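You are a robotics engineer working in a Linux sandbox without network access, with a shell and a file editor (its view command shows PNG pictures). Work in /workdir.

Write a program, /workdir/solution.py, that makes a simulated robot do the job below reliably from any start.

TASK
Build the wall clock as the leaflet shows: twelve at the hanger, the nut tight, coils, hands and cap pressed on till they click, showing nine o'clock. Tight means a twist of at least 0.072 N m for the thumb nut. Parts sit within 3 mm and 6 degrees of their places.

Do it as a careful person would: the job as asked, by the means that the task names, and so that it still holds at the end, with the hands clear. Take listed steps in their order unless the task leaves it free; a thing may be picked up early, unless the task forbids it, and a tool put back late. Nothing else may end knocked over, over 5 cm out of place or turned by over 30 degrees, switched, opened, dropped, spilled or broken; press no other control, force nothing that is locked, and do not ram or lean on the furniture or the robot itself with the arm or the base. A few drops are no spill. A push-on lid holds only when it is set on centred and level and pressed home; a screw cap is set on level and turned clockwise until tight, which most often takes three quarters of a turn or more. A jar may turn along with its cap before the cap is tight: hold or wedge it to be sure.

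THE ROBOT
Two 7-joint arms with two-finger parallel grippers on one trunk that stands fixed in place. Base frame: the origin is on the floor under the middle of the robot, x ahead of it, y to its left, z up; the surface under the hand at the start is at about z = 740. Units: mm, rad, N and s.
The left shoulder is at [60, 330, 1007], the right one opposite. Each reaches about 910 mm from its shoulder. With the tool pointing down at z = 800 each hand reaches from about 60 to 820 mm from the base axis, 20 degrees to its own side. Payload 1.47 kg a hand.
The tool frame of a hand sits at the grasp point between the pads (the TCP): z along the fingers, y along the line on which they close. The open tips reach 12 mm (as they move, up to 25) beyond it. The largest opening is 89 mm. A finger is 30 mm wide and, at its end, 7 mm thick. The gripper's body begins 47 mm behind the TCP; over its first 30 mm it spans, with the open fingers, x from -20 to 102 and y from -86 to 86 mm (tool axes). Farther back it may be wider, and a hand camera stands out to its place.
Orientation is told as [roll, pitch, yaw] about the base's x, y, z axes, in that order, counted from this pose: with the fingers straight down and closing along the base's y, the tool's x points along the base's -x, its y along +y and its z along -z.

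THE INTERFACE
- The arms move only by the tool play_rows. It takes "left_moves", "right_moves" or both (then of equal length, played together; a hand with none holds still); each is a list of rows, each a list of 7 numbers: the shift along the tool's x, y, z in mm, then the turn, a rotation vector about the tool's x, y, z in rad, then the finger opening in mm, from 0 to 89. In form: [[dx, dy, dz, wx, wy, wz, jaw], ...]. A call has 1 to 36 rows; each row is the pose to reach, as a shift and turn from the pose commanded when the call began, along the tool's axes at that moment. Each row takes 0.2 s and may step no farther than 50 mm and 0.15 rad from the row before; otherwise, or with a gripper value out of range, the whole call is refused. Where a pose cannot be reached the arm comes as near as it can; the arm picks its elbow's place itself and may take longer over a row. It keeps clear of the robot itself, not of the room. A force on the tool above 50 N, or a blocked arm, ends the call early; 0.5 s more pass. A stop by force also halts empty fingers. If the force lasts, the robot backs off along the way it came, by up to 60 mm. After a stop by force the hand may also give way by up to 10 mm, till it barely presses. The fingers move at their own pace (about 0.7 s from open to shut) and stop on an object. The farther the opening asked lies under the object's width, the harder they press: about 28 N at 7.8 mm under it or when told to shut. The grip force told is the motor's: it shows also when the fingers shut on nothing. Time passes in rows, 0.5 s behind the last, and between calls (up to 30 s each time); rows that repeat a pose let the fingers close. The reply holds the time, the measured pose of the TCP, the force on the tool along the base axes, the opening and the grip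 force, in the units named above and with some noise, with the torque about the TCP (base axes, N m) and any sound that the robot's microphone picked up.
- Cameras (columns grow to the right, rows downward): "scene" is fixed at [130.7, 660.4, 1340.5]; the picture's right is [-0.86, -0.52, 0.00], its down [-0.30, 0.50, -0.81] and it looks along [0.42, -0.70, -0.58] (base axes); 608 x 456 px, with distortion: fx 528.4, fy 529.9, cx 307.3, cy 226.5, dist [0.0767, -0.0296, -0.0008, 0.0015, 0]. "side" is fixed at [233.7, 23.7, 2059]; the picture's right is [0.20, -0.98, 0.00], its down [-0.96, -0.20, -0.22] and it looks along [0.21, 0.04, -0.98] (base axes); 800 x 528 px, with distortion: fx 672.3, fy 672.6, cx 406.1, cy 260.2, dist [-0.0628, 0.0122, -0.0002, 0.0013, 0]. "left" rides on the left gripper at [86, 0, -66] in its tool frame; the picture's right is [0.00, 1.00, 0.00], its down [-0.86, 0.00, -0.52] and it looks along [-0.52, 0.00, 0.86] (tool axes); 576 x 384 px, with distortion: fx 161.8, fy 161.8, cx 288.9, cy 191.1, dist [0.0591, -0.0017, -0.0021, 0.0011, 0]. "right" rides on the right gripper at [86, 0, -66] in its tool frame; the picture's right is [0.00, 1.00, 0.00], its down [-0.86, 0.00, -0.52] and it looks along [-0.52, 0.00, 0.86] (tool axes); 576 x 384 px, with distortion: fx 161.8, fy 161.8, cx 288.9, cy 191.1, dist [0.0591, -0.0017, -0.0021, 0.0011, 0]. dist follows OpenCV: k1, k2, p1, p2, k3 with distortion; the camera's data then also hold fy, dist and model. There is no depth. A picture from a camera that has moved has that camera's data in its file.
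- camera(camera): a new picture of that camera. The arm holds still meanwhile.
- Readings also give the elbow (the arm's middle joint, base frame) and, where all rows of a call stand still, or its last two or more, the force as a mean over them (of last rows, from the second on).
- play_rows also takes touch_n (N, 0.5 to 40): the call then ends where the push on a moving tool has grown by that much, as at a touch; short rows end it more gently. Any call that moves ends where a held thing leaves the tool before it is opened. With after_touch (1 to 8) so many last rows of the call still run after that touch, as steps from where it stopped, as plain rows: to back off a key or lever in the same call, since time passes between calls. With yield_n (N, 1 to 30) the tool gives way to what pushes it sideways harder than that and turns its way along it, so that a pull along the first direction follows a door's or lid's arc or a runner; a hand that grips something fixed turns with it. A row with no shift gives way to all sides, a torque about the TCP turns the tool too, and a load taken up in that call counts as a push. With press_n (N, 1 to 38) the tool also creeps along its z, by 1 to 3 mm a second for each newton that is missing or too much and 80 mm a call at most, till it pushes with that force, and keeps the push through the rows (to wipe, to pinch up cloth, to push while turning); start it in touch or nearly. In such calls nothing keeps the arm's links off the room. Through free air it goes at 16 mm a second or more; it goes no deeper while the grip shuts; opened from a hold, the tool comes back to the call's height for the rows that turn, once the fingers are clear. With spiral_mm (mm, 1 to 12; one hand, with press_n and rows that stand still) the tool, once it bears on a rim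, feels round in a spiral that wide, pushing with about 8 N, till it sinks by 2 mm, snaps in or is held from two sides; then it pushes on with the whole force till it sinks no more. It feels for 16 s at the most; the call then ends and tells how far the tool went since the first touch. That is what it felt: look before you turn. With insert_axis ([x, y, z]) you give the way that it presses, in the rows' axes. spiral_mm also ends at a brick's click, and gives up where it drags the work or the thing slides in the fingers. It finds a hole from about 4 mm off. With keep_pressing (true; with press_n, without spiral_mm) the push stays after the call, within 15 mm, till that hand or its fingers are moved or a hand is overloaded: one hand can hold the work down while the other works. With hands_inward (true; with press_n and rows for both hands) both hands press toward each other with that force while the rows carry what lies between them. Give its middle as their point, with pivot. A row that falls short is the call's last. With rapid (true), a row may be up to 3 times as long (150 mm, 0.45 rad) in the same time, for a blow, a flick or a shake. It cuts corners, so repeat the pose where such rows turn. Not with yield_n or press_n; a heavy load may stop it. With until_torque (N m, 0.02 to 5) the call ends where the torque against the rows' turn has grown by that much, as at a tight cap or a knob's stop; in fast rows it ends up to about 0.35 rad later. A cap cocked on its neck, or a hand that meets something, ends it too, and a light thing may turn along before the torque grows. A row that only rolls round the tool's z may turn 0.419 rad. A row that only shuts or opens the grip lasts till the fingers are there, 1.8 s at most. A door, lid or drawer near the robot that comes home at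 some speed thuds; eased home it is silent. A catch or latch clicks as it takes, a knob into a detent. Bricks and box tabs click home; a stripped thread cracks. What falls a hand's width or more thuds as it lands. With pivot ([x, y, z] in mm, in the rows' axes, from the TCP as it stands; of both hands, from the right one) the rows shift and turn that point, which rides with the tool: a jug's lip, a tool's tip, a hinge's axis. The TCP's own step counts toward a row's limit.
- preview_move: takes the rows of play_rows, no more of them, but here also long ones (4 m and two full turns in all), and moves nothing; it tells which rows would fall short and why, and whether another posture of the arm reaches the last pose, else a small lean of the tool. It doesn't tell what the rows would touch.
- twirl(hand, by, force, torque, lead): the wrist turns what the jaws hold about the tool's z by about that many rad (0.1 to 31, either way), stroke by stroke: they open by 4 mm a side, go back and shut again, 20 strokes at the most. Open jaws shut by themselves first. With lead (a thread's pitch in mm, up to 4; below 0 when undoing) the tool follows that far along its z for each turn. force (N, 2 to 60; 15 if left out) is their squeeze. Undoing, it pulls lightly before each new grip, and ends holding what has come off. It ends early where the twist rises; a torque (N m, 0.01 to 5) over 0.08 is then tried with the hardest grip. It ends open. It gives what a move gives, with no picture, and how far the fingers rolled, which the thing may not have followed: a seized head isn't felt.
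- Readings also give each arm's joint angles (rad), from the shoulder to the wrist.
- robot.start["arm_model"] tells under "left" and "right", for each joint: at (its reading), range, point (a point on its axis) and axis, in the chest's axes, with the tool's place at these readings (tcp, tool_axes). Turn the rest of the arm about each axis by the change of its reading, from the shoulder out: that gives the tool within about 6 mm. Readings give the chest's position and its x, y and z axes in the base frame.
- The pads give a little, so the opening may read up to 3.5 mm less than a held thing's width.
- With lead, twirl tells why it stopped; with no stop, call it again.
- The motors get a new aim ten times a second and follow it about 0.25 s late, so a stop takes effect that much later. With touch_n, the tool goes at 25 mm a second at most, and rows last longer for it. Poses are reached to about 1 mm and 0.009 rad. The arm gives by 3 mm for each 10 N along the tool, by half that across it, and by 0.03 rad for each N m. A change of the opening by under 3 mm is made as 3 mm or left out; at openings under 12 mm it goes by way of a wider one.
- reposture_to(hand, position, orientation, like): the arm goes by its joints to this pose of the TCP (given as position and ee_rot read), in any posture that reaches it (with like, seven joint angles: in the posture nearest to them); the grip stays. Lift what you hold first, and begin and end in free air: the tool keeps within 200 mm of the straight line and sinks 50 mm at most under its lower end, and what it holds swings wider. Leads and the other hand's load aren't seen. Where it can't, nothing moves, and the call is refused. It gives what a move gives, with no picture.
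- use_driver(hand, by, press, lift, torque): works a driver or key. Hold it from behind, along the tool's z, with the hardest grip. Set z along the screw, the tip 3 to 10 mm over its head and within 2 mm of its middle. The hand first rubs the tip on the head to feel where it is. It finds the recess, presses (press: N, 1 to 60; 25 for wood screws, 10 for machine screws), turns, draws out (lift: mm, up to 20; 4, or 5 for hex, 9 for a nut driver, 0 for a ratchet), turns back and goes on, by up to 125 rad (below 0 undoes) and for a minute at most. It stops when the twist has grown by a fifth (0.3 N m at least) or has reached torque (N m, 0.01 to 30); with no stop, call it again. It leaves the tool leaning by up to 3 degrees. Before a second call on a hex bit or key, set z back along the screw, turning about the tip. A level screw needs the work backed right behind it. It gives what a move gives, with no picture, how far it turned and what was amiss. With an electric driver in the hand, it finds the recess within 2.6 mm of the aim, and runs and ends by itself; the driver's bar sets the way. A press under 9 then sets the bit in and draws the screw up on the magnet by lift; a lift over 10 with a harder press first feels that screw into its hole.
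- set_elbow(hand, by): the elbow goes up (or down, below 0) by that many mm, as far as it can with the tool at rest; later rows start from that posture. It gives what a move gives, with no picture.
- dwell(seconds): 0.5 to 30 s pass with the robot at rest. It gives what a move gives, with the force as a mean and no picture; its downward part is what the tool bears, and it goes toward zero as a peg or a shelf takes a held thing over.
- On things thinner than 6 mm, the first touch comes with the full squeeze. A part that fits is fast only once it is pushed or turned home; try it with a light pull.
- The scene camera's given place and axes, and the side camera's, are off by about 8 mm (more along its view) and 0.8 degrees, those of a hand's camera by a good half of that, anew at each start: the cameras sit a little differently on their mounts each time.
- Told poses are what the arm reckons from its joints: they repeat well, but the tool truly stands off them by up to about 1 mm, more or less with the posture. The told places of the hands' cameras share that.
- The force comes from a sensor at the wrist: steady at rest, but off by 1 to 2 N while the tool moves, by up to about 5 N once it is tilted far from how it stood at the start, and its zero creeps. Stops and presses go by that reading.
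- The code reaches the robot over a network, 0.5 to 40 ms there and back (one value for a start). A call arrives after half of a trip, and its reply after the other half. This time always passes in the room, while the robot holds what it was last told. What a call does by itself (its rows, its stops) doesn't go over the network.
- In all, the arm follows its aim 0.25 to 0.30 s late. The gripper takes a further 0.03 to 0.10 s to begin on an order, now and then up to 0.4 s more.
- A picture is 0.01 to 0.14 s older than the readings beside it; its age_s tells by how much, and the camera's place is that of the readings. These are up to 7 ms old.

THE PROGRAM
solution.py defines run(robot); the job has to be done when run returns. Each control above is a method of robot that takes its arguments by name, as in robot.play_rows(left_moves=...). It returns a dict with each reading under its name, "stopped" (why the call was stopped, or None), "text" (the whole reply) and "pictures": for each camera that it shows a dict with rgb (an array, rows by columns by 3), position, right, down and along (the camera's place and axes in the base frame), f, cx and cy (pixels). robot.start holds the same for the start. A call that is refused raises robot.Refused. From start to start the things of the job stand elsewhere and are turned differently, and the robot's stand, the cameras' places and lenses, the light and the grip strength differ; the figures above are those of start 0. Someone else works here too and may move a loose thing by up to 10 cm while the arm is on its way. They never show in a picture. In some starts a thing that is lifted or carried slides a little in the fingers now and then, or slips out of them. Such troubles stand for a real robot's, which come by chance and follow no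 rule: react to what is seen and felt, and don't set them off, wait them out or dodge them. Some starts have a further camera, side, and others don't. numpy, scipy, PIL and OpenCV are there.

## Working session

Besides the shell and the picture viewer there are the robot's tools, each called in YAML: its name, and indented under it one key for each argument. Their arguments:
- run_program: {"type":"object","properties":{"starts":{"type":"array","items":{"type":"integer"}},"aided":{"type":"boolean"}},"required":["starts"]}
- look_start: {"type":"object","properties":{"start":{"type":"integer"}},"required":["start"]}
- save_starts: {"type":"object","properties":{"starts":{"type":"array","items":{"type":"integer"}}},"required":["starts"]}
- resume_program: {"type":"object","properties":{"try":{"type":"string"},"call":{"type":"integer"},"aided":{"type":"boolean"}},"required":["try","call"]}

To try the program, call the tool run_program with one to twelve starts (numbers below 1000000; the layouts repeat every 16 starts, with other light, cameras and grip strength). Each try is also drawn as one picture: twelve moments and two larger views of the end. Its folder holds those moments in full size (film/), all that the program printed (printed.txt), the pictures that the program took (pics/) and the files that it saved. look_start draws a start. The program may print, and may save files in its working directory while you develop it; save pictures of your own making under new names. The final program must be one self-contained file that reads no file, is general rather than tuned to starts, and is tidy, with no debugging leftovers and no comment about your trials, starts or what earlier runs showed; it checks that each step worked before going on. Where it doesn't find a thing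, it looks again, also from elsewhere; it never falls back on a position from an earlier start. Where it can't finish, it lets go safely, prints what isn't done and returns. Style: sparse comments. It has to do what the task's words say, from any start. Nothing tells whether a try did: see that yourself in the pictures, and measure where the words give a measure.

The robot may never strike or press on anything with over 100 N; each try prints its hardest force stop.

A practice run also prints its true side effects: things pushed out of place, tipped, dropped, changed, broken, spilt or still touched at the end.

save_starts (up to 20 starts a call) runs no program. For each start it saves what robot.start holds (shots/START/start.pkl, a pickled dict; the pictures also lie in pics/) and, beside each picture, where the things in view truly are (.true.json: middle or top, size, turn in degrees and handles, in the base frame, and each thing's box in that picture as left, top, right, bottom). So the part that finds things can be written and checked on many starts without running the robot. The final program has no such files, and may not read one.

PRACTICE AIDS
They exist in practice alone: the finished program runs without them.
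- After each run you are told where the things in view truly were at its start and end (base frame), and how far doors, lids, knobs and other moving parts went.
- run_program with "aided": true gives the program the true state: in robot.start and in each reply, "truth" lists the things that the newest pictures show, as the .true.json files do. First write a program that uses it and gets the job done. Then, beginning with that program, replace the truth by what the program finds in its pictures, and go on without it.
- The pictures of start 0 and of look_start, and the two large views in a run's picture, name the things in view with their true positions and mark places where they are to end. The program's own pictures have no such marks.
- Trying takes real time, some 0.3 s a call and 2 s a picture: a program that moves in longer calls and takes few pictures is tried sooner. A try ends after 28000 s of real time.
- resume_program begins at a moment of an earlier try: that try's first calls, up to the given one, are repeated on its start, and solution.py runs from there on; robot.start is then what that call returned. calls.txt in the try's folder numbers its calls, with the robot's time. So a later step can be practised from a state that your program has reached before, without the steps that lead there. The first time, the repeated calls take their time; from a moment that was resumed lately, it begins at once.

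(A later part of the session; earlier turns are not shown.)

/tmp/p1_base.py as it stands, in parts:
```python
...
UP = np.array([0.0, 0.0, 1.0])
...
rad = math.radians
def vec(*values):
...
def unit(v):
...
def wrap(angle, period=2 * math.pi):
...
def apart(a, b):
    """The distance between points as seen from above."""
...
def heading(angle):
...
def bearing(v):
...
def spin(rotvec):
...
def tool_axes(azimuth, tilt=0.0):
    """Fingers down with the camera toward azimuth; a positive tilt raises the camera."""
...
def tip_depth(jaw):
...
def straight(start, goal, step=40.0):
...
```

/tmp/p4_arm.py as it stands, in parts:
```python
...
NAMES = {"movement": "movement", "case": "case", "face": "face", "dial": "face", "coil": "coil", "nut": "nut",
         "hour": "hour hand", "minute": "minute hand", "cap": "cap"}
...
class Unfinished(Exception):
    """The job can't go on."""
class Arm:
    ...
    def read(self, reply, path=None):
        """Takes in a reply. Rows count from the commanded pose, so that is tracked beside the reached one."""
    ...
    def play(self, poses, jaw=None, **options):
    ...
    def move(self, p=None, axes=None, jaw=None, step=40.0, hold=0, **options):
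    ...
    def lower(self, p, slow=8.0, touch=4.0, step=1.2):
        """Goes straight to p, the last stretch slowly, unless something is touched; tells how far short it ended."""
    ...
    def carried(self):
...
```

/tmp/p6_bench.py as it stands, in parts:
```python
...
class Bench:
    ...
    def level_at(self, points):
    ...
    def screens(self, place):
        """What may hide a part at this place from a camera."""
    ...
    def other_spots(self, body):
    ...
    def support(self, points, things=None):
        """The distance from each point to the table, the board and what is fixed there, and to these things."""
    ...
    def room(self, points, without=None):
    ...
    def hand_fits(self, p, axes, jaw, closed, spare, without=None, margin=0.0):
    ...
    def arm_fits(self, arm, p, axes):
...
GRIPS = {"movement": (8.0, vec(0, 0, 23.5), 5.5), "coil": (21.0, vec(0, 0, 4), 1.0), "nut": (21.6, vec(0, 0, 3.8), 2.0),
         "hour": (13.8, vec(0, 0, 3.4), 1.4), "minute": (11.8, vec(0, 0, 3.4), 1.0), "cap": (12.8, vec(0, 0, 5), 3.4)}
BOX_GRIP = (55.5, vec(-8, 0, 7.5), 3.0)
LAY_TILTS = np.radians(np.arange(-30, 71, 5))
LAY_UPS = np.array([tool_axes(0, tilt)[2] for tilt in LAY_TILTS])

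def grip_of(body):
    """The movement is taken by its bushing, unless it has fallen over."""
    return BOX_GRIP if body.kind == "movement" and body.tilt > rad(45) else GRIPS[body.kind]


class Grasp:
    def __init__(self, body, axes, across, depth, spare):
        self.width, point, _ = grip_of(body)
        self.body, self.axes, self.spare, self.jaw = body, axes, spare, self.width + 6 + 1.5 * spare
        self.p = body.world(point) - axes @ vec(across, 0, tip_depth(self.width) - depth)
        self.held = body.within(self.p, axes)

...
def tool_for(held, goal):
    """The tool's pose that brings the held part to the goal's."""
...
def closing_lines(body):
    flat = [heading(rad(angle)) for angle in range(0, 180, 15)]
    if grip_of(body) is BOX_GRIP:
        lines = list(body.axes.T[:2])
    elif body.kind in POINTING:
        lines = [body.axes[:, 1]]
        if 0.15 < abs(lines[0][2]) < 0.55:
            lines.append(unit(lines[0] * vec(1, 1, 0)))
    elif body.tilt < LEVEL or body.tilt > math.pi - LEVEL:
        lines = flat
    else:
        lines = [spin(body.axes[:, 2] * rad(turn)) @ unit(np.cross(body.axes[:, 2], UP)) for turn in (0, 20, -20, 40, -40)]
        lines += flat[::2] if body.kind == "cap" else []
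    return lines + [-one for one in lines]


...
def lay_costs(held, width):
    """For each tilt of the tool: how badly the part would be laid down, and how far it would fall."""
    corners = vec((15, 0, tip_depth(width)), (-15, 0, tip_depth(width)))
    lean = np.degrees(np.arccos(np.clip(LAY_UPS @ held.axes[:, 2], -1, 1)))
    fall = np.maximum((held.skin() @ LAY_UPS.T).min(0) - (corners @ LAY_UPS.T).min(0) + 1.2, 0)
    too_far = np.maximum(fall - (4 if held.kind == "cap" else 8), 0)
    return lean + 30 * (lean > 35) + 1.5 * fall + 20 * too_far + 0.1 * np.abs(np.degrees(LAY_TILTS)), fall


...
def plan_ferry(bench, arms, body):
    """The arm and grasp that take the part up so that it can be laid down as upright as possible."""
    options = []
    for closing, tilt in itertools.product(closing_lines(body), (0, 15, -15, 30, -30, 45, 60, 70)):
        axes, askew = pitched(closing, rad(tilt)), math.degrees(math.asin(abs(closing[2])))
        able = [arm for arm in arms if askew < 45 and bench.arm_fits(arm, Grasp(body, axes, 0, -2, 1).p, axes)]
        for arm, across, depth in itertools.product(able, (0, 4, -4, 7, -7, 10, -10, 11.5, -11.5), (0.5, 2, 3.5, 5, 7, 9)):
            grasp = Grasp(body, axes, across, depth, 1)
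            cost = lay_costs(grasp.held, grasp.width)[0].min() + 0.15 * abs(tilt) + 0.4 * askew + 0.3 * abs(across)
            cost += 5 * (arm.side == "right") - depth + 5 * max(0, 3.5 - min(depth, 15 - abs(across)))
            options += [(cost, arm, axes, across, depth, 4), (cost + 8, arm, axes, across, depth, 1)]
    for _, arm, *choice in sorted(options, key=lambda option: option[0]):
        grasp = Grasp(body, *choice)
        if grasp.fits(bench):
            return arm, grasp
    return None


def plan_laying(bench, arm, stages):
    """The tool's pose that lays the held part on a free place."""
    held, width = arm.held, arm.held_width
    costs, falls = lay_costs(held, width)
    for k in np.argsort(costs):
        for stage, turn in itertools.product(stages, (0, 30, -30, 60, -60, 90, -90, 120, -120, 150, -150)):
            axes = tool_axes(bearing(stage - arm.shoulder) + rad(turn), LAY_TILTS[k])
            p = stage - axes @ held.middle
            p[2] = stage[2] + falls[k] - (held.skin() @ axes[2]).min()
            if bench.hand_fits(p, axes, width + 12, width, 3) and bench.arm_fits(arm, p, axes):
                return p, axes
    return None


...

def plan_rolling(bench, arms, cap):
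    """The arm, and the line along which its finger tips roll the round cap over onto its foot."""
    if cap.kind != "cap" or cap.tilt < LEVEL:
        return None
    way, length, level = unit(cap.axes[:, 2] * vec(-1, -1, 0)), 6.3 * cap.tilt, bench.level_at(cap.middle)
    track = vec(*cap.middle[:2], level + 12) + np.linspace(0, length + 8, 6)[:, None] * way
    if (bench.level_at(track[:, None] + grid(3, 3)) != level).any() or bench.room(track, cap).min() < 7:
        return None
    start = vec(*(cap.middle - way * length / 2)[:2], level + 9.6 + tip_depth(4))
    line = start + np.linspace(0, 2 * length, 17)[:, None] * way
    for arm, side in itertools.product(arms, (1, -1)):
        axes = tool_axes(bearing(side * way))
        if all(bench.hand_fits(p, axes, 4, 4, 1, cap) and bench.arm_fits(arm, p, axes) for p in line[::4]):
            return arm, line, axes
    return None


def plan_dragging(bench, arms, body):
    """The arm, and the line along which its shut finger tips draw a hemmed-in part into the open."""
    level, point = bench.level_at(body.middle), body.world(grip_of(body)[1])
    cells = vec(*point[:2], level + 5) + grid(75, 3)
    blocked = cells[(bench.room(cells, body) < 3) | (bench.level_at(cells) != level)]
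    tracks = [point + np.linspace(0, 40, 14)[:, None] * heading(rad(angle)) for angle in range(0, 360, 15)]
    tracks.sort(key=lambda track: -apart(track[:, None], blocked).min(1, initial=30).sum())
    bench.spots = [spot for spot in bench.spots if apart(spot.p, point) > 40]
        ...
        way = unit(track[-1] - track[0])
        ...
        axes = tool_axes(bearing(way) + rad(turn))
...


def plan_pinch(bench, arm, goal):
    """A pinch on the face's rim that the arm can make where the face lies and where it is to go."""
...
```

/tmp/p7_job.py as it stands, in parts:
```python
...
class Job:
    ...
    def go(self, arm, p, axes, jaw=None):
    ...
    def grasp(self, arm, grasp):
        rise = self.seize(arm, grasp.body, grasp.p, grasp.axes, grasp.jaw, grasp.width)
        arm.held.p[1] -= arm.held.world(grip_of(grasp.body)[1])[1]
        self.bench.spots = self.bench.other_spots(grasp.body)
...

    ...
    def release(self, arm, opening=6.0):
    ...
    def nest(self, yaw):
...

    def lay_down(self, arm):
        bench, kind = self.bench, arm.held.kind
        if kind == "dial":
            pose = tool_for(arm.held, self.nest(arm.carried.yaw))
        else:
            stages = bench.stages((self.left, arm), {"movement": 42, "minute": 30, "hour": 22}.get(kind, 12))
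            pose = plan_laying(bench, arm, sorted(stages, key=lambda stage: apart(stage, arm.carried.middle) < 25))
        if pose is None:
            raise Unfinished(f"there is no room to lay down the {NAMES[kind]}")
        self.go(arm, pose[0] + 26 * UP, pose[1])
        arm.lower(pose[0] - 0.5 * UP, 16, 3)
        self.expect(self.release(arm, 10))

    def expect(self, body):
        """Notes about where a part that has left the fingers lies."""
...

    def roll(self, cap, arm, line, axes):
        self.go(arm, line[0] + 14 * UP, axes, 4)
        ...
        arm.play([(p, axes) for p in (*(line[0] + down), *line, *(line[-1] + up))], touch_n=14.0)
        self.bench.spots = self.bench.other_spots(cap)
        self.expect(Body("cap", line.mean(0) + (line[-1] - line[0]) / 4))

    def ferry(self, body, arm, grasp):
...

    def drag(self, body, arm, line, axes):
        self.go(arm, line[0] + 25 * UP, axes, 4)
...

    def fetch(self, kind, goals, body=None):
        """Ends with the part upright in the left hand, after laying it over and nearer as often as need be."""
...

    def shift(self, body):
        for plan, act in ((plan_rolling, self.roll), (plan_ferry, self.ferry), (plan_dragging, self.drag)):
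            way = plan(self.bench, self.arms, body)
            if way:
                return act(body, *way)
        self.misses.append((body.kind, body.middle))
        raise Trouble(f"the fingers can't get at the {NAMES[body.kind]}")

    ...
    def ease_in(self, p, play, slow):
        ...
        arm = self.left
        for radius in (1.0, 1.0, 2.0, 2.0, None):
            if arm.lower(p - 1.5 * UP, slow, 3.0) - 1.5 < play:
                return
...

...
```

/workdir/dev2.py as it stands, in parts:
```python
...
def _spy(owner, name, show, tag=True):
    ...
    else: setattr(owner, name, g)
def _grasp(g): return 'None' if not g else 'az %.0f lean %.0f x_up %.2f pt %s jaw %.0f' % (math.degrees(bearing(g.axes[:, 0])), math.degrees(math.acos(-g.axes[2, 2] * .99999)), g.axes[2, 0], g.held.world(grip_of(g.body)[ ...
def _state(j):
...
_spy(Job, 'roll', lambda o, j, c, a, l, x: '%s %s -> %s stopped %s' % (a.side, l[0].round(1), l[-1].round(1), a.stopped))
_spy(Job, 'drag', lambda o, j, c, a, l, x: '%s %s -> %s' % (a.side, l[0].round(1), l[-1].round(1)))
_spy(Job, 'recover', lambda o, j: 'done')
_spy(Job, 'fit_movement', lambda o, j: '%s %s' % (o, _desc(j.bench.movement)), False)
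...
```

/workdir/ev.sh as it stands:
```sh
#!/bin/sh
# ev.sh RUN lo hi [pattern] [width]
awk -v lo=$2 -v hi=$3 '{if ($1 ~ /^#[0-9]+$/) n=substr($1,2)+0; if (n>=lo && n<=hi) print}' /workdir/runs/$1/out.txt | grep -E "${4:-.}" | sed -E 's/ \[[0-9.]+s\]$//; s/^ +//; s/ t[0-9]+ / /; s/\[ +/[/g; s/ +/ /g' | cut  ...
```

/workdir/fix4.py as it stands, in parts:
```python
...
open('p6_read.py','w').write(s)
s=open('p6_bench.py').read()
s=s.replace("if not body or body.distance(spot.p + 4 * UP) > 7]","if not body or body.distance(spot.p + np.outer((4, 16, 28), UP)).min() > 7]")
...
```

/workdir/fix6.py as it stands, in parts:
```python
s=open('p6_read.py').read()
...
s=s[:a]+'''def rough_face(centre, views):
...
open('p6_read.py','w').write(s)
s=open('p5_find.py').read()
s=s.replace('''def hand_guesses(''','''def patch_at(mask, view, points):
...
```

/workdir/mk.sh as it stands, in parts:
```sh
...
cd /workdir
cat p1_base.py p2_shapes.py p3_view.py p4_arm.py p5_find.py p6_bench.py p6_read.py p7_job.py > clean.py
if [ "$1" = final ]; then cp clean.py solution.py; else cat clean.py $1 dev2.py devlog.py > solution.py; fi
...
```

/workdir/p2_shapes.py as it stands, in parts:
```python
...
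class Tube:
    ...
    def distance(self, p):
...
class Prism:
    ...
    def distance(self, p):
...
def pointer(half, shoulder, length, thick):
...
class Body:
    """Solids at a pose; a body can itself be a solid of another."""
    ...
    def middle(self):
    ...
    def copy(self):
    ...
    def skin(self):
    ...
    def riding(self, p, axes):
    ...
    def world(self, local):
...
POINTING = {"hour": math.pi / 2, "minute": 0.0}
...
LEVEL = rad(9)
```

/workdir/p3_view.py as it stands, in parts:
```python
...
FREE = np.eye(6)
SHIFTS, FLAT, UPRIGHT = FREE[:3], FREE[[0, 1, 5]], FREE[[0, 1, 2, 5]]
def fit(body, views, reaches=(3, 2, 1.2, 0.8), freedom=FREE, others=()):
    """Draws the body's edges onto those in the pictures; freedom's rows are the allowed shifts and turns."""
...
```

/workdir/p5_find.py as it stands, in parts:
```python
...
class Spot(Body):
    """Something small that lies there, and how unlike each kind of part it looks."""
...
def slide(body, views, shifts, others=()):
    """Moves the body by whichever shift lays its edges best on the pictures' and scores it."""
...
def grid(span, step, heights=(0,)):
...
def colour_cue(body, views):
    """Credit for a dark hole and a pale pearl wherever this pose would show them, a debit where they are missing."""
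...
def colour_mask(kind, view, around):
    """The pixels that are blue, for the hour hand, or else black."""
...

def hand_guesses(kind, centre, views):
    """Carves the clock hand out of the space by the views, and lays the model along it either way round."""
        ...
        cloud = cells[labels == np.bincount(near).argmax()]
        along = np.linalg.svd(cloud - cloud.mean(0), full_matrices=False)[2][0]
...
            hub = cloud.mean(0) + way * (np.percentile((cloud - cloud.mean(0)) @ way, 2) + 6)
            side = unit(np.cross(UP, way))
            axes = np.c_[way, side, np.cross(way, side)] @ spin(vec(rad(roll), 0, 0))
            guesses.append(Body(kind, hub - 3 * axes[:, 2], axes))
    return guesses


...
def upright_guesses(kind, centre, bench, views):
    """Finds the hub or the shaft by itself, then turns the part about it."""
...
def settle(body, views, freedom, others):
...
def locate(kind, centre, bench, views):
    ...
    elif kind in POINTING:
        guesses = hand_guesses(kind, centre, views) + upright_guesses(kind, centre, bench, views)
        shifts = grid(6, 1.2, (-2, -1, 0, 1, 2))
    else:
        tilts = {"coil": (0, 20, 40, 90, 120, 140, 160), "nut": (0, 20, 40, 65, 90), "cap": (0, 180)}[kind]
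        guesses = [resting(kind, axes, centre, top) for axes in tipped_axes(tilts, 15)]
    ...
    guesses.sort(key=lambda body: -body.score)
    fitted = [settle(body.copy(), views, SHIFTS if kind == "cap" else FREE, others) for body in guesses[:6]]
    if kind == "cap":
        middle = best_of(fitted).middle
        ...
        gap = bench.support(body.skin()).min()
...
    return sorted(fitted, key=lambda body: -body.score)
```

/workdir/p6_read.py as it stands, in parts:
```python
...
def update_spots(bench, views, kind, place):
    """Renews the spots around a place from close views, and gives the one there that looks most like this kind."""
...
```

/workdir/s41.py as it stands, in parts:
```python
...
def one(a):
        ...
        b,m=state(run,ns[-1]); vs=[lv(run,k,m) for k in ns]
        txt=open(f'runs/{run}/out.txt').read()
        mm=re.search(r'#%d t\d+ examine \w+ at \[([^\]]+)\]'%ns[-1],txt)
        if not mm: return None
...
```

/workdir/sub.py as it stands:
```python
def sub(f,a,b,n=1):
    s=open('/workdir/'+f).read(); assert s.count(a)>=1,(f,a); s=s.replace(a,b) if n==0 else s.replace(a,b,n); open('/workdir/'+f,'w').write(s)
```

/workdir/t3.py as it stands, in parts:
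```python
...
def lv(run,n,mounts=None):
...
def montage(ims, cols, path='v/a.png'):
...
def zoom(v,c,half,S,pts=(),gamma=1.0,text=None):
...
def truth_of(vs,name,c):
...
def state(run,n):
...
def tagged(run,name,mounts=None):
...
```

```bash
cd /workdir && cat > s43.py <<'E'
exec(open('/workdir/t3.py').read())
run,n=sys.argv[1].split(':'); n=int(n); G=tagged(run,'examine')
key=[k for k,v in G.items() if v[0]-3<=n<=v[-1]+1][-1]; b,m=state(run,G[key][-1]); vs=[lv(run,k,m) for k in G[key]]
kind=key[1]; t=truth_of(vs,kind+' hand',vs[0].tcp); print(t)
place=update_spots(b,vs,kind,np.array(t['centre'],float)); print(place)
gs=hand_guesses(kind,vec(*place[:2],752),vs)
for g in gs:
    p0=g.p.copy(); slide(g,vs,grid(6,1.2,(-2,-1,0,1,2)),b.screens(place)); s=settle(g.copy(),vs,FREE,b.screens(place))
    if g.score>0.6*0+0.0 and abs(wrap(g.yaw-rad(-68)))<1: print('%4.0f %4.0f'%(math.degrees(g.yaw),math.degrees(g.tilt)),p0.round(1),g.p.round(1),'%.2f'%g.score,'->',s.p.round(1),'%.0f %.0f %.2f'%(math.degrees(s.yaw),math.degrees(s.tilt),s.score),s.axes[:,2].round(1))
E
python3 s43.py 026_start20:786;python3 s43.py 026_start20:963
```

```text
{'name': 'minute hand', 'centre': [562.0, 6.0, 756.0], 'size': [12.0, 52.0, 7.0], 'yaw': -66.0, 'tilt': 90, 'foot_top_z': [748.0, 764.0]}
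None
{'name': 'minute hand', 'centre': [562.0, 6.0, 756.0], 'size': [12.0, 52.0, 7.0], 'yaw': -66.0, 'tilt': 90, 'foot_top_z': [748.0, 764.0]}
[556.76  20.89 752.  ]
 -72    4 [556.9  23.1 753.3] [555.7  24.3 754.3] 0.41 -> [555.5  24.5 754.3] -71 2 0.35 [ 0. -0.  1.]
 -72   25 [558.1  23.5 753.6] [556.9  24.7 754.6] 0.40 -> [557.1  25.  754. ] -72 30 0.29 [-0.5 -0.2  0.9]
 -72   25 [555.7  22.7 753.6] [554.5  23.9 755.6] 0.39 -> [554.7  24.3 754.9] -70 10 0.37 [0.2 0.  1. ]
 -72   60 [559.4  23.8 754.8] [558.2  25.  756.8] 0.39 -> [558.2  25.5 755.3] -72 49 0.30 [-0.7 -0.3  0.7]
 -72   60 [554.4  22.2 754.8] [554.4  24.6 756.8] 0.39 -> [552.9  23.5 757.8] -69 73 0.37 [0.9 0.3 0.3]
 -72   90 [559.8  23.8 756.3] [557.4  25.  758.3] 0.42 -> [557.   24.9 759.1] -71 89 0.37 [-0.9 -0.3  0. ]
 -72   90 [554.1  22.  756.3] [555.3  24.4 755.3] 0.38 -> [555.8  24.5 754. ] -72 82 0.27 [0.9 0.3 0.1]
 -72  140 [558.8  23.4 758.6] [557.6  24.6 759.6] 0.37 -> [557.6  25.2 758.7] -72 136 0.27 [-0.7 -0.2 -0.7]
 -72  140 [555.2  22.2 758.6] [555.2  24.6 758.6] 0.38 -> [554.6  24.1 758.8] -70 141 0.28 [ 0.6  0.3 -0.8]
 -72  176 [557.   22.7 759.3] [555.8  23.9 759.3] 0.40 -> [555.6  24.4 758.1] -71 178 0.29 [ 0.  0. -1.]
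 -70    4 [556.4  23.1 752.9] [555.2  24.3 754.9] 0.41 -> [555.2  24.4 754.6] -71 5 0.38 [0.1 0.  1. ]
 -70   25 [557.6  23.5 753.2] [555.2  24.7 755.2] 0.41 -> [555.   24.3 756. ] -69 23 0.31 [-0.3 -0.2  0.9]
 -70   25 [555.2  22.7 753.2] [554.   23.9 755.2] 0.40 -> [554.7  24.3 754.9] -70 10 0.38 [0.2 0.  1. ]
 -70   60 [558.8  23.9 754.4] [557.6  25.1 756.4] 0.38 -> [557.5  25.1 756. ] -71 50 0.27 [-0.7 -0.3  0.6]
 -70   60 [554.   22.1 754.4] [554.   24.5 756.4] 0.40 -> [552.1  23.  758.5] -67 79 0.50 [0.9 0.4 0.2]
 -70   90 [559.2  24.  755.9] [556.8  25.2 757.9] 0.42 -> [556.9  24.8 758.8] -71 90 0.36 [-0.9 -0.3  0. ]
 -70   90 [553.6  21.9 755.9] [552.4  23.1 757.9] 0.40 -> [551.6  22.7 758.8] -67 86 0.60 [0.9 0.4 0.1]
 -70  140 [558.3  23.5 758.2] [555.9  24.7 760.2] 0.38 -> [555.7  24.5 760.3] -69 132 0.31 [-0.7 -0.2 -0.7]
 -70  140 [554.7  22.1 758.2] [554.7  23.3 759.2] 0.41 -> [553.8  23.7 759.5] -69 134 0.34 [ 0.7  0.3 -0.7]
 -70  176 [556.5  22.8 758.9] [555.3  24.  757.9] 0.41 -> [555.3  24.2 757.4] -70 176 0.30 [ 0.1  0.  -1. ]Traceback (most recent call last):
  File "/workdir/s43.py", line 6, in <module>
    gs=hand_guesses(kind,vec(*place[:2],752),vs)
                              ~~~~~^^^^
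TypeError: 'NoneType' object is not subscriptable
```

```bash
cd /workdir && python3 - <<'E'
from sub import sub
sub('p5_find.py','''        along = np.linalg.svd(cloud - cloud.mean(0), full_matrices=False)[2][0]
        for way, roll in itertools.product((along, -along), (0, 25, -25, 60, -60, 90, -90, 140, -140, 180)):
            hub = cloud.mean(0) + way * (np.percentile((cloud - cloud.mean(0)) @ way, 2) + 6)
            side = unit(np.cross(UP, way))
            axes = np.c_[way, side, np.cross(way, side)] @ spin(vec(rad(roll), 0, 0))
            guesses.append(Body(kind, hub - 3 * axes[:, 2], axes))
    return guesses
''','''        for along in (main_line(cloud), -main_line(cloud)):
            slim = cloud[cloud @ along > np.percentile(cloud @ along, 45)]
            way = main_line(slim) * np.sign(main_line(slim) @ along + 1e-9)
            hub = slim.mean(0) + way * (np.percentile((cloud - slim.mean(0)) @ way, 2) + 6)
            side = unit(np.cross(UP, way) + 1e-9)
            for roll in (0, 25, -25, 60, -60, 90, -90, 140, -140, 180):
                axes = np.c_[way, side, np.cross(way, side)] @ spin(vec(rad(roll), 0, 0))
                guesses.append(Body(kind, hub - 1.7 * axes[:, 2], axes))
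    return guesses
''')
sub('p5_find.py','''def hand_guesses(kind, centre, views):''','''def main_line(cloud):
    return np.linalg.svd(cloud - cloud.mean(0), full_matrices=False)[2][0]


def hand_guesses(kind, centre, views):''')
sub('p5_find.py','''    fitted = [settle(body.copy(), views, SHIFTS if kind == "cap" else FREE, others) for body in guesses[:6]]
''','''    count = 16 if kind in POINTING else 6
    fitted = [settle(body.copy(), views, SHIFTS if kind == "cap" else FREE, others) for body in guesses[:count]]
''')
E
time OMP_NUM_THREADS=1 python3 s41.py h3.pkl hour,minute; python3 s42.py h3.pkl
```

```text
143 132
hour 36 0 sc [0.49 0.55 0.66] xy rms 0.71 dt 2.0
 close:
  020_start7 417 hour 4 err 1 T0 tilt 0 sc 0.49 gap 0.0 [0.49 0.24 0.45]
  026_start0 674 hour 4 err 1 T180 tilt 179 sc 0.55 gap 0.1 [0.52 0.18 0.55]
minute 74 22 sc [0.23 0.47 0.61] xy rms 0.73 dt 3.1
  019_start1 452 minute 4 err 9 T18 tilt 0 sc 0.33 gap 0.0 [0.33 0.09 0.11]
  026_start20 963 minute 4 err 1 T90 tilt 0 sc 0.39 gap 0.0 [0.39 0.37 0.34]
  026_start20 1535 minute 4 err 1 T90 tilt 0 sc 0.37 gap 0.0 [0.37 0.35 0.32]
  026_start20 1593 minute 7 err 2 T90 tilt 0 sc 0.35 gap 0.0 [0.35 0.34 0.22]
 close:
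  019_start2 747 minute 4 err 1 T25 tilt 38 sc 0.23 gap -2.2 [0.23 0.1  0.09]
  026_start20 1555 minute 7 err 3 T90 tilt 91 sc 0.39 gap 1.2 [0.32 0.39 0.28]
real	3m55.971s
user	7m36.933s
sys	0m6.820s
```

```bash
cd /workdir && python3 - <<'E'
from sub import sub
sub('p5_find.py','''        for along in (main_line(cloud), -main_line(cloud)):
            slim = cloud[cloud @ along > np.percentile(cloud @ along, 45)]
            way = main_line(slim) * np.sign(main_line(slim) @ along + 1e-9)
''','''        for along, skipped in itertools.product((main_line(cloud), -main_line(cloud)), (0, 45)):
            slim = cloud[cloud @ along >= np.percentile(cloud @ along, skipped)]
            way = main_line(slim) * np.sign(main_line(slim) @ along + 1e-9)
''')
sub('p5_find.py','''    count = 16 if kind in POINTING else 6
    fitted = [settle(body.copy(), views, SHIFTS if kind == "cap" else FREE, others) for body in guesses[:count]]
''','''    likely = guesses
    if kind in POINTING:
        likely = sorted((fit(body.copy(), views, (3, 2, 1.2), FREE, others) for body in guesses[:45]), key=lambda body: -body.score)
    fitted = [settle(body.copy(), views, SHIFTS if kind == "cap" else FREE, others) for body in likely[:6]]
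''')
E
time OMP_NUM_THREADS=1 python3 s41.py h4.pkl hour,minute; python3 s42.py h4.pkl
```

```text
143 132
hour 36 0 sc [0.49 0.55 0.66] xy rms 0.71 dt 2.5
 close:
  026_start0 674 hour 4 err 1 T180 tilt 179 sc 0.55 gap 0.1 [0.52 0.   0.55]
minute 77 19 sc [0.5  0.53 0.6 ] xy rms 0.73 dt 3.7
  026_start20 627 minute 7 err 2 T175 tilt 0 sc 0.36 gap 0.0 [0.36 0.   0.  ]
  026_start20 919 minute 4 err 142 T90 tilt 32 sc 0.37 gap -6.0 [0.37 0.29 0.  ]
  026_start20 1441 minute 4 err 156 T90 tilt 85 sc 0.36 gap -3.3 [0.23 0.36 0.  ]
 close:
real	4m33.800s
user	8m51.659s
sys	0m5.883s
```

```bash
cd /workdir && cat > s43.py <<'E'
exec(open('/workdir/t3.py').read())
run,n=sys.argv[1].split(':'); n=int(n); G=tagged(run,'examine')
key=[k for k,v in G.items() if v[0]-3<=n<=v[-1]+1][-1]; b,m=state(run,G[key][-1]); vs=[lv(run,k,m) for k in G[key]]
kind=key[1]; t=truth_of(vs,kind+' hand',vs[0].tcp); print(t)
mm=re.search(r'#%d t\d+ examine \w+ at \[([^\]]+)\]'%G[key][-1],open(f'runs/{run}/out.txt').read())
place=update_spots(b,vs,kind,vec(*map(float,mm[1].split()))); print(place)
gs=hand_guesses(kind,vec(*place[:2],752),vs)
for g in gs[9::10]:
    p0=g.p.copy(); y0=math.degrees(g.yaw); slide(g,vs,grid(6,1.2,(-2,-1,0,1,2)),b.screens(place)); s=settle(g.copy(),vs,FREE,b.screens(place))
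    print('%4.0f %4.0f'%(y0,math.degrees(g.tilt)),p0.round(1),g.p.round(1),'%.2f'%g.score,'->',s.p.round(1),'%.0f %.0f %.2f'%(math.degrees(s.yaw),math.degrees(s.tilt),s.score),s.axes[:,2].round(1))
montage([zoom(v,t['centre'],60,2,[],gamma=0.8,text=v.n) for v in vs]+[255*cv2.resize(colour_mask(kind,v,place+grid(30,5)),(360,240))[...,None].repeat(3,2) for v in vs[:4]],4)
E
python3 s43.py 026_start20:627
```

```text
{'name': 'minute hand', 'centre': [624.0, -48.0, 754.0], 'size': [12.0, 52.0, 7.0], 'yaw': 7.0, 'tilt': 175, 'foot_top_z': [749.0, 760.0]}
[621.78 -30.93 752.  ]
 -84  179 [622.5 -29.5 754.5] [620.1 -25.9 756.5] 0.37 -> [620.2 -27.1 758.4] -82 176 0.44 [ 0.   0.1 -1. ]
 -85  178 [622.9 -29.5 754.9] [620.5 -25.9 756.9] 0.36 -> [620.3 -27.1 758.6] -83 175 0.45 [ 0.   0.1 -1. ]
  96  179 [626.  -60.9 753.8] [629.6 -65.7 755.8] 0.29 -> [629.1 -66.  755.7] 96 176 0.21 [-0.1  0.  -1. ]
 103  179 [629.2 -60.1 754.8] [626.8 -66.1 756.8] 0.26 -> [626.5 -66.  756.6] 102 180 0.26 [-0. -0. -1.]
 -83  178 [621.5 -29.1 754.3] [619.1 -25.5 756.3] 0.37 -> [620.1 -27.  758.3] -82 176 0.45 [ 0.   0.1 -1. ]
 -82  180 [621.4 -29.1 753.7] [619.  -24.3 755.7] 0.35 -> [619.5 -26.1 757.3] -82 176 0.32 [-0.1  0.  -1. ]
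  97  178 [625.7 -60.9 753.4] [629.3 -65.7 752.4] 0.29 -> [629.  -65.3 752.2] 97 178 0.21 [-0.  0. -1.]
  96  159 [624.4 -57.4 743.9] [628.  -62.2 741.9] 0.32 -> [629.1 -62.9 741.2] 96 158 0.26 [ 0.   0.4 -0.9]
```

```bash
cd /workdir && python3 - <<'E'
from sub import sub
sub('p5_find.py','''        guesses = hand_guesses(kind, centre, views) + upright_guesses(kind, centre, bench, views)
''','''        guesses = hand_guesses(kind, centre, views) + upright_guesses(kind, centre, bench, views)
        for body in guesses:
            body.p[2] -= np.clip(bench.support(body.skin()).min(), -4, 0)
''')
sub('p5_find.py','''        body.score += colour_cue(body, views) - max(0, 0.03 * (gap - 1.5), -0.06 * (gap + 1))
''','''        body.score += colour_cue(body, views) - max(0, 0.03 * (gap - 1.5), -0.06 * (gap + 1))
        body.p[2] -= np.clip(gap, -1.5, 0)
''')
E
cat > reg.sh <<'E'
export OMP_NUM_THREADS=1
python3 s41.py h5.pkl hour,minute
python3 s41.py r_new.pkl coil,nut,cap,movement 2
mkdir -p /tmp/new && cp p?_*.py /tmp/new/
sed "s#sorted(glob.glob('p\[1-9\]_\*.py'))#sorted(glob.glob('old2/p[1-9]_*.py'))#" t3.py > t3old.py
sed "s#/workdir/t3.py#/workdir/t3old.py#" s41.py > s41old.py
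python3 s41old.py r_old.pkl coil,nut,cap,movement 2
E
nohup sh reg.sh > reg.txt 2>&1 &
echo started
```

```text
started
```

```bash
cd /workdir && python3 - <<'E'
from sub import sub
s=open('p6_bench.py').read()
a=s.index('def plan_dragging'); b=s.index('def plan_pinch')
open('p6_bench.py','w').write(s[:a]+s[b:])
sub('p6_bench.py','''BOX_GRIP = (55.5, vec(-8, 0, 7.5), 3.0)
''','''BOX_GRIP, EDGE_GRIP, POINTER_GRIP = (55.5, vec(-8, 0, 7.5), 3.0), (6.5, vec(0, 0, 3.2), 3.0), (4.6, vec(21, 0, 1.7), 0.5)
''')
sub('p6_bench.py','''def grip_of(body):
    """The movement is taken by its bushing, unless it has fallen over."""
    return BOX_GRIP if body.kind == "movement" and body.tilt > rad(45) else GRIPS[body.kind]


class Grasp:
    def __init__(self, body, axes, across, depth, spare):
        self.width, point, _ = grip_of(body)
        self.body, self.axes, self.spare, self.jaw = body, axes, spare, self.width + 6 + 1.5 * spare
        self.p = body.world(point) - axes @ vec(across, 0, tip_depth(self.width) - depth)
''','''def on_edge(body):
    return body.kind in POINTING and abs(body.axes[2, 1]) > 0.85


def grip_of(body):
    """The movement is taken by its bushing and a clock hand across its hub, unless they have fallen over."""
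    if body.kind == "movement" and body.tilt > rad(45):
        return BOX_GRIP
    return EDGE_GRIP if on_edge(body) else GRIPS[body.kind]


class Grasp:
    def __init__(self, body, axes, across, depth, spare, grip=None):
        self.width, self.point, _ = grip or grip_of(body)
        self.body, self.axes, self.spare, self.jaw = body, axes, spare, self.width + 5 + 2 * spare
        self.p = body.world(self.point) - axes @ vec(across, 0, tip_depth(self.width) - depth)
'''.replace('self.width + 5 + 2 * spare','self.width + 6 + 1.5 * spare'))
sub('p6_bench.py','''        lines = [body.axes[:, 1]]
''','''        lines = [body.axes[:, 1 + on_edge(body)]]
''')
sub('p6_bench.py','''    return lean + 30 * (lean > 35) + 1.5 * fall + 20 * too_far + 0.1 * np.abs(np.degrees(LAY_TILTS)), fall
''','''    on_hub = (held.kind in POINTING) * (LAY_UPS @ held.axes[:, 0] > 0.7)
    return lean + 30 * (lean > 35) + 90 * on_hub + 1.5 * fall + 20 * too_far + 0.1 * np.abs(np.degrees(LAY_TILTS)), fall
''')
sub('p6_bench.py','''    options = []
    for closing, tilt in''','''    options, grips = [], [(0, None)] + [(25, POINTER_GRIP)] * (body.kind in POINTING)
    for closing, tilt in''')
sub('p6_bench.py','''        for arm, across, depth in itertools.product(able, (0, 4, -4, 7, -7, 10, -10, 11.5, -11.5), (0.5, 2, 3.5, 5, 7, 9)):
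            grasp = Grasp(body, axes, across, depth, 1)
            cost = lay_costs(grasp.held, grasp.width)[0].min() + 0.15 * abs(tilt) + 0.4 * askew + 0.3 * abs(across)
            cost += 5 * (arm.side == "right") - depth + 5 * max(0, 3.5 - min(depth, 15 - abs(across)))
            options += [(cost, arm, axes, across, depth, 4), (cost + 8, arm, axes, across, depth, 1)]
''','''        holds = itertools.product(grips, (0, 4, -4, 7, -7, 10, -10, 11.5, -11.5), (0.5, 2, 3.5, 5, 7, 9))
        for arm, ((cost, grip), across, depth) in itertools.product(able, holds):
            grasp = Grasp(body, axes, across, depth, 1, grip)
            cost += lay_costs(grasp.held, grasp.width)[0].min() + 0.15 * abs(tilt) + 0.4 * askew + 0.3 * abs(across)
            cost += 5 * (arm.side == "right") - depth + 5 * max(0, 3.5 - min(depth, 15 - abs(across)))
            options += [(cost, arm, axes, across, depth, 4, grip), (cost + 8, arm, axes, across, depth, 1, grip)]
''')
sub('p6_bench.py','''def plan_laying(bench, arm, stages):''','''def toppling(body):
    """The way that the hub of a clock hand on its tip has to go, so that the hand then falls right side up."""
    if body.kind not in POINTING or body.axes[2, 0] > -0.7:
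        return 0 * UP
    length = np.linalg.norm(body.skin() - body.p, axis=1).max()
    return length * (body.axes[:, 0] + 0.55 * unit(body.axes[:, 2] * vec(-1, -1, 0)) + 0.83 * UP)


def plan_laying(bench, arm, stages):''')
sub('p6_bench.py','''            if bench.hand_fits(p, axes, width + 12, width, 3) and bench.arm_fits(arm, p, axes):
                return p, axes
''','''            ends = p, p + toppling(held.riding(p, axes))
            if all(bench.hand_fits(end, axes, width + 12, width, 3) and bench.arm_fits(arm, end, axes) for end in ends):
                return p, axes
''')
sub('p6_bench.py','''def plan_rolling(bench, arms, cap):
    """The arm, and the line along which its finger tips roll the round cap over onto its foot."""
    if cap.kind != "cap" or cap.tilt < LEVEL:
        return None
    way, length, level = unit(cap.axes[:, 2] * vec(-1, -1, 0)), 6.3 * cap.tilt, bench.level_at(cap.middle)
    track = vec(*cap.middle[:2], level + 12) + np.linspace(0, length + 8, 6)[:, None] * way
    if (bench.level_at(track[:, None] + grid(3, 3)) != level).any() or bench.room(track, cap).min() < 7:
        return None
    start = vec(*(cap.middle - way * length / 2)[:2], level + 9.6 + tip_depth(4))
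    line = start + np.linspace(0, 2 * length, 17)[:, None] * way
    for arm, side in itertools.product(arms, (1, -1)):
        axes = tool_axes(bearing(side * way))
        if all(bench.hand_fits(p, axes, 4, 4, 1, cap) and bench.arm_fits(arm, p, axes) for p in line[::4]):
''','''def plan_rolling(bench, arms, body):
    """The arm, and the line along which its finger tips roll the cap, or push a clock hand on edge, over onto its foot."""
    if not (on_edge(body) or body.kind == "cap" and body.tilt > LEVEL):
        return None
    centre, way = body.world(grip_of(body)[1]), unit(body.axes[:, 2] * vec(-1, -1, 0) + 1e-9)
    length, behind, height = (8, 22, 8.6) if on_edge(body) else (6.3 * body.tilt, 3.15 * body.tilt, 9.6)
    level = bench.level_at(centre)
    track = vec(*centre[:2], level + 12) + np.linspace(0, length + 8, 6)[:, None] * way
    if (bench.level_at(track[:, None] + grid(3, 3)) != level).any() or bench.room(track, body).min() < 7:
        return None
    line = vec(*centre[:2], level + height + tip_depth(4)) + (np.linspace(0, 2 * length, 17)[:, None] - behind) * way
    for arm, side in itertools.product(arms, (1, -1)):
        axes = tool_axes(bearing(side * way))
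        if all(bench.hand_fits(p, axes, 4, 4, 1, body) and bench.arm_fits(arm, p, axes) for p in line[::4]):
''')
s=open('p7_job.py').read()
a=s.index('    def drag('); b=s.index('    def fetch(')
open('p7_job.py','w').write(s[:a]+s[b:])
sub('p7_job.py','''arm.held.world(grip_of(grasp.body)[1])[1]''','''arm.held.world(grasp.point)[1]''')
sub('p7_job.py','''        bench, kind = self.bench, arm.held.kind
        if kind == "dial":
            pose = tool_for(arm.held, self.nest(arm.carried.yaw))
        else:
            stages = bench.stages((self.left, arm), {"movement": 42, "minute": 30, "hour": 22}.get(kind, 12))
            pose = plan_laying(bench, arm, sorted(stages, key=lambda stage: apart(stage, arm.carried.middle) < 25))
        if pose is None:
            raise Unfinished(f"there is no room to lay down the {NAMES[kind]}")
        self.go(arm, pose[0] + 26 * UP, pose[1])
        arm.lower(pose[0] - 0.5 * UP, 16, 3)
        self.expect(self.release(arm, 10))
''','''        """Where the part touches down too early, something may lie there, so another place is tried."""
        for last in (arm.held.kind == "dial", True):
            p, axes = self.laying_pose(arm)
            self.go(arm, p + 26 * UP, axes)
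            if arm.lower(p - 0.5 * UP, 22, 3) < 6 or last:
                break
            self.bench.spots.append(Spot(vec(*arm.carried.middle[:2], self.bench.level_at(arm.carried.middle))))
            arm.move(p + 40 * UP, step=10)
        way = toppling(arm.carried) * vec(1, 1, 0)
        if way.any():
            rows = straight((arm.aim, axes), (arm.aim + way, axes), 1.6)[:34]
            arm.play(rows[:1] * 2 + rows, press_n=4.0, insert_axis=(-arm.aim_axes[2]).tolist())
        self.expect(self.release(arm, 10))
''')
sub('p7_job.py','''    def lay_down(self, arm):''','''    def laying_pose(self, arm):
        bench, kind = self.bench, arm.held.kind
        if kind == "dial":
            return tool_for(arm.held, self.nest(arm.carried.yaw))
        stages = bench.stages((self.left, arm), {"movement": 42, "minute": 30, "hour": 22}.get(kind, 12))
        pose = plan_laying(bench, arm, sorted(stages, key=lambda stage: apart(stage, arm.carried.middle) < 25))
        if pose is None:
            raise Unfinished(f"there is no room to lay down the {NAMES[kind]}")
        return pose

    def lay_down(self, arm):''')
sub('p7_job.py','''    def roll(self, cap, arm, line, axes):''','''    def roll(self, body, arm, line, axes):''')
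sub('p7_job.py','''        self.bench.spots = self.bench.other_spots(cap)
        self.expect(Body("cap", line.mean(0) + (line[-1] - line[0]) / 4))
''','''        self.bench.spots = self.bench.other_spots(body)
        self.expect(Body(body.kind, body.p + (line[-1] - line[0]) / 2, body.axes))
''')
sub('p7_job.py','''        for plan, act in ((plan_rolling, self.roll), (plan_ferry, self.ferry), (plan_dragging, self.drag)):
            way = plan(self.bench, self.arms, body)
            if way:
                return act(body, *way)
''','''        """A shadow next to the part can pass for a neighbour, so in the second round the fingers rely on touch there."""
        for _ in range(2):
            for plan, act in ((plan_rolling, self.roll), (plan_ferry, self.ferry)):
                way = plan(self.bench, self.arms, body)
                if way:
                    return act(body, *way)
            self.bench.spots = [Spot(spot.p) if apart(spot.p, body.p) < 45 else spot for spot in self.bench.spots]
''')
sub('p7_job.py','''        for radius in (1.0, 1.0, 2.0, 2.0, None):
            if arm.lower(p - 1.5 * UP, slow, 3.0) - 1.5 < play:''','''        for tried, radius in enumerate((1.0, 1.0, 2.0, 2.0, None)):
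            if arm.lower(p - 1.5 * UP, slow, 3.0) - 1.5 < play + 0.3 * tried:''')
sub('dev2.py','''_spy(Job, 'drag', lambda o, j, c, a, l, x: '%s %s -> %s' % (a.side, l[0].round(1), l[-1].round(1)))
''','')
sub('dev2.py','''g.held.world(grip_of(g.body)[1]).round(1)''','''g.held.world(g.point).round(1)''')
E
cat > s36.py <<'E'
exec(open('s22.py').read().split("if __name__")[0])
def show(o):
    if not o: return None
    a,g=o; return a.side,'az %.0f lean %.0f xup %.2f w %.1f pt %s best lay %.0f'%(math.degrees(bearing(g.axes[:,0])),math.degrees(math.acos(-g.axes[2,2]*.9999)),g.axes[2,0],g.width,g.held.world(g.point).round(1),math.degrees(LAY_TILTS[lay_costs(g.held,g.width)[0].argmin()]))
for run,n,body in (('026_start20',649,Body('minute',vec(532.5,-36.7,758.7),spin(UP*rad(142.6))@spin(vec(0,rad(4),0))@spin(vec(math.pi,0,0)))),('026_start20',595,Body('minute',vec(599.3,-17.2,757.9),spin(UP*rad(-169))@spin(vec(math.pi/2,0,0)))),('026_start17',633,Body('hour',vec(574.8,79.7,780),spin(UP*rad(38.1))))):
    b,m=state(run,n); t0=time.time()
    r=plan_rolling(b,(L,Rr),body); o=plan_ferry(b,(L,Rr),body)
    print(run,n,r and (r[0].side,r[1][[0,-1]].round()),show(o),'%.1fs'%(time.time()-t0))
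    if o:
        a,g=o; a.held,a.held_width=g.held,g.width
        pose=plan_laying(b,a,b.stages((L,a),30)); c=a.held.riding(*pose); print('   lay',pose[0].round(),pose[1][:,2],c.p.round(),math.degrees(c.tilt),toppling(c))
E
python3 s36.py; cat reg.txt
```

```text
026_start20 649 None ('right', 'az -37 lean 30 xup -0.50 w 11.8 pt [11.5  0.  24.4] best lay 70') 1.0s
   lay [401. -35. 781.] [-0.23  0.91 -0.34] [395. -12. 783.] 76.0 [  3.35 -13.27  -6.23]
026_start20 595 ('left', array([[594.,   8., 785.],
       [598.,  -8., 785.]])) ('left', 'az -169 lean 1 xup 0.00 w 6.5 pt [-0.  -0.  21.2] best lay 0') 0.6s
   lay [502. -12. 779.] [ 0.  0. -1.] [504. -10. 758.] 90.0 [0. 0. 0.]
026_start17 633 None None 14.4s
```

```bash
cd /workdir && python3 - <<'E'
from sub import sub
sub('p6_bench.py','''            options += [(cost, arm, axes, across, depth, 4, grip), (cost + 8, arm, axes, across, depth, 1, grip)]
''','''            options += [(cost + dearer, arm, axes, across, depth, spare, grip) for spare, dearer in ((4, 0), (1, 8), (-1.5, 60))]
''')
E
python3 s36.py; cat reg.txt; ./ev.sh 026_start14 380 480 'examine|plan_|Once|TEST' 200
```

```text
026_start20 649 None ('right', 'az -37 lean 30 xup -0.50 w 11.8 pt [11.5  0.  24.4] best lay 70') 1.2s
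   lay [401. -35. 781.] [-0.23  0.91 -0.34] [395. -12. 783.] 76.0 [  3.35 -13.27  -6.23]
026_start20 595 ('left', array([[594.,   8., 785.],
       [598.,  -8., 785.]])) ('left', 'az -169 lean 1 xup 0.00 w 6.5 pt [-0.  -0.  21.2] best lay 0') 0.4s
   lay [502. -12. 779.] [ 0.  0. -1.] [504. -10. 758.] 90.0 [0. 0. 0.]
026_start17 633 None ('left', 'az -142 lean 1 xup 0.00 w 4.6 pt [ 4.   0.  24.1] best lay 0') 15.0s
   lay [527.  -8. 778.] [ 0.  0. -1.] [547. -22. 752.] 0.0 [0. 0. 0.]
#397 examine coil at [549. 121. 780.] -> coil p[548.8 123.1 780. ] yaw 1.7 tilt 0 sc 0.50 | err [-1.2 0.1 0.2] T0
#397 plan_fitting None
#397 plan_ferry None None
#409 examine coil at [587. 113. 780.] -> coil p[550.3 122.5 780. ] yaw -10.1 tilt 0 sc 0.52 | err [-0.7 -0.5 0.2] T0
#409 plan_fitting None
#409 plan_ferry None None
#421 examine coil at [589. 112. 780.] -> coil p[549.6 122.7 780. ] yaw -17.9 tilt 0 sc 0.53 | err [-0.4 -0.3 0.2] T0
#421 plan_fitting None
#421 plan_ferry None None
#433 examine coil at [588. 112. 780.] -> coil p[551.2 122. 780. ] yaw -9.2 tilt 0 sc 0.52 | err [-0.8 -0. 0.2] T0
#433 plan_fitting None
#433 plan_ferry None None
#445 examine coil at [590. 112. 780.] -> coil p[552.5 121.3 780. ] yaw 0.1 tilt 0 sc 0.52 | err [-0.5 -0.7 0.2] T0
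#445 plan_fitting None
#445 plan_ferry None None
#461 examine coil at [591. 111. 780.] -> coil p[553.3 120.5 780. ] yaw -20.8 tilt 0 sc 0.50 | err [-0.7 -0.5 0.2] T0
#461 plan_fitting None
#461 plan_ferry None None
#473 examine coil at [592. 110. 780.] -> coil p[554. 120.1 780. ] yaw -27.0 tilt 0 sc 0.51 | err [-1. -0.9 0.2] T0
#473 plan_fitting None
#473 plan_ferry None None
Once more, as the coil won't lie upright
```

```bash
cd /workdir && python3 - <<'E'
from sub import sub
sub('p6_bench.py','''BOX_GRIP, EDGE_GRIP, POINTER_GRIP = (55.5, vec(-8, 0, 7.5), 3.0), (6.5, vec(0, 0, 3.2), 3.0), (4.6, vec(21, 0, 1.7), 0.5)
''','''BOX_GRIP, EDGE_GRIP = (55.5, vec(-8, 0, 7.5), 3.0), (6.5, vec(0, 0, 3.2), 3.0)
# Where there is no room for those: the coil's pearl, and a clock hand's pointer.
SLIM_GRIPS = {"coil": (9.0, vec(0, 0, 11.9), 2.0), **dict.fromkeys(POINTING, (4.6, vec(21, 0, 1.7), 0.5))}
''')
sub('p6_bench.py','''[(0, None)] + [(25, POINTER_GRIP)] * (body.kind in POINTING)''','''[(0, None)] + ([(25, SLIM_GRIPS[body.kind])] if body.kind in SLIM_GRIPS else [])''')
E
cat > s44.py <<'E'
# share of random resting places on the dial for which a ferry grasp exists
exec(open('s22.py').read().split("if __name__")[0])
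from multiprocessing import Pool
b,m=state('026_start17',633); b.spots=[]
def one(a):
    kind,seed=a; rng=np.random.default_rng(seed)
    while True:
        r,an=72*math.sqrt(rng.random()),rng.uniform(0,6.28); p=b.face.world(r*heading(an)+4*UP)
        body=Body(kind,p,spin(UP*rng.uniform(0,6.28)))
        if b.face.distance(body.skin()+0.3*UP).min()>0.1 and body.distance(b.face.skin()-0.3*UP).min()>0: break
    t0=time.time(); o=plan_ferry(b,(L,),body)
    return kind,round(r),round(math.degrees(wrap(an,math.pi/2))),o and (o[1].width,o[1].spare),round(time.time()-t0)
with Pool(2) as P: R=P.map(one,[(k,s) for k in ('coil','nut','cap','hour','minute') for s in range(24)],1)
for k in ('coil','nut','cap','hour','minute'):
    rs=[r for r in R if r[0]==k]; print(k,'none:',[r[1:3] for r in rs if not r[3]],'special:',[r[3] for r in rs if r[3] and (r[3][1]<0 or r[3][0]<10)],'max t',max(r[4] for r in rs))
E
sleep 420; cat reg.txt
```

```text
143 132
```

```bash
cd /workdir && python3 s42.py h5.pkl; sleep 400; cat reg.txt
```

```text
hour 36 0 sc [0.49 0.55 0.66] xy rms 0.71 dt 2.4
 close:
  026_start0 674 hour 4 err 1 T180 tilt 179 sc 0.55 gap 0.1 [0.52 0.   0.55]
minute 78 18 sc [0.46 0.53 0.6 ] xy rms 0.73 dt 3.7
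  026_start20 1441 minute 4 err 156 T90 tilt 85 sc 0.36 gap -3.4 [0.22 0.36 0.19]
 close:
143 132
359 331
```

```bash
cd /workdir && sleep 300; cat reg.txt; python3 s42.py r_new.pkl 8; ls r_old.pkl && python3 s42.py r_old.pkl 8
```

```text
143 132
359 331
359 331
cap 26 50 sc [0.4  0.43 0.57] xy rms 0.85 dt 2.7
  019_start2 900 cap 7 err 1 T131 tilt 0 sc 0.42 gap -1.7 [0.42 0.41 0.4 ]
  021_start6 193 cap 7 err 0 T70 tilt 0 sc 0.49 gap 0.0 [0.49 0.48 0.4 ]
coil 175 14 sc [0.29 0.49 0.57] xy rms 0.77 dt 1.2
movement 42 1 sc [0.26 0.41 0.48] xy rms 0.90 dt 6.3
nut 23 0 sc [0.49 0.53 0.63] xy rms 0.80 dt 0.7
r_old.pkl
cap 27 49 sc [0.46 0.47 0.57] xy rms 0.69 dt 2.8
  021_start11 102 cap 7 err 1 T0 tilt 60 sc 0.41 gap -0.6 [0.34 0.41 0.33]
  021_start11 134 cap 7 err 1 T0 tilt 60 sc 0.38 gap -0.7 [0.34 0.38 0.33]
  023_start12 2346 cap 7 err 256 T0 tilt 105 sc 0.32 gap -2.0 [0.27 0.32 0.28]
  023_start12 2772 cap 7 err 227 T0 tilt 75 sc 0.30 gap -5.7 [0.2  0.3  0.21]
coil 174 15 sc [0.29 0.48 0.55] xy rms 0.81 dt 1.2
  026_start20 401 coil 4 err 2 T0 tilt 18 sc 0.46 gap -1.2 [0.46 0.   0.  ]
movement 42 1 sc [0.26 0.42 0.48] xy rms 0.89 dt 6.8
nut 23 0 sc [0.47 0.47 0.56] xy rms 0.76 dt 0.7
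```

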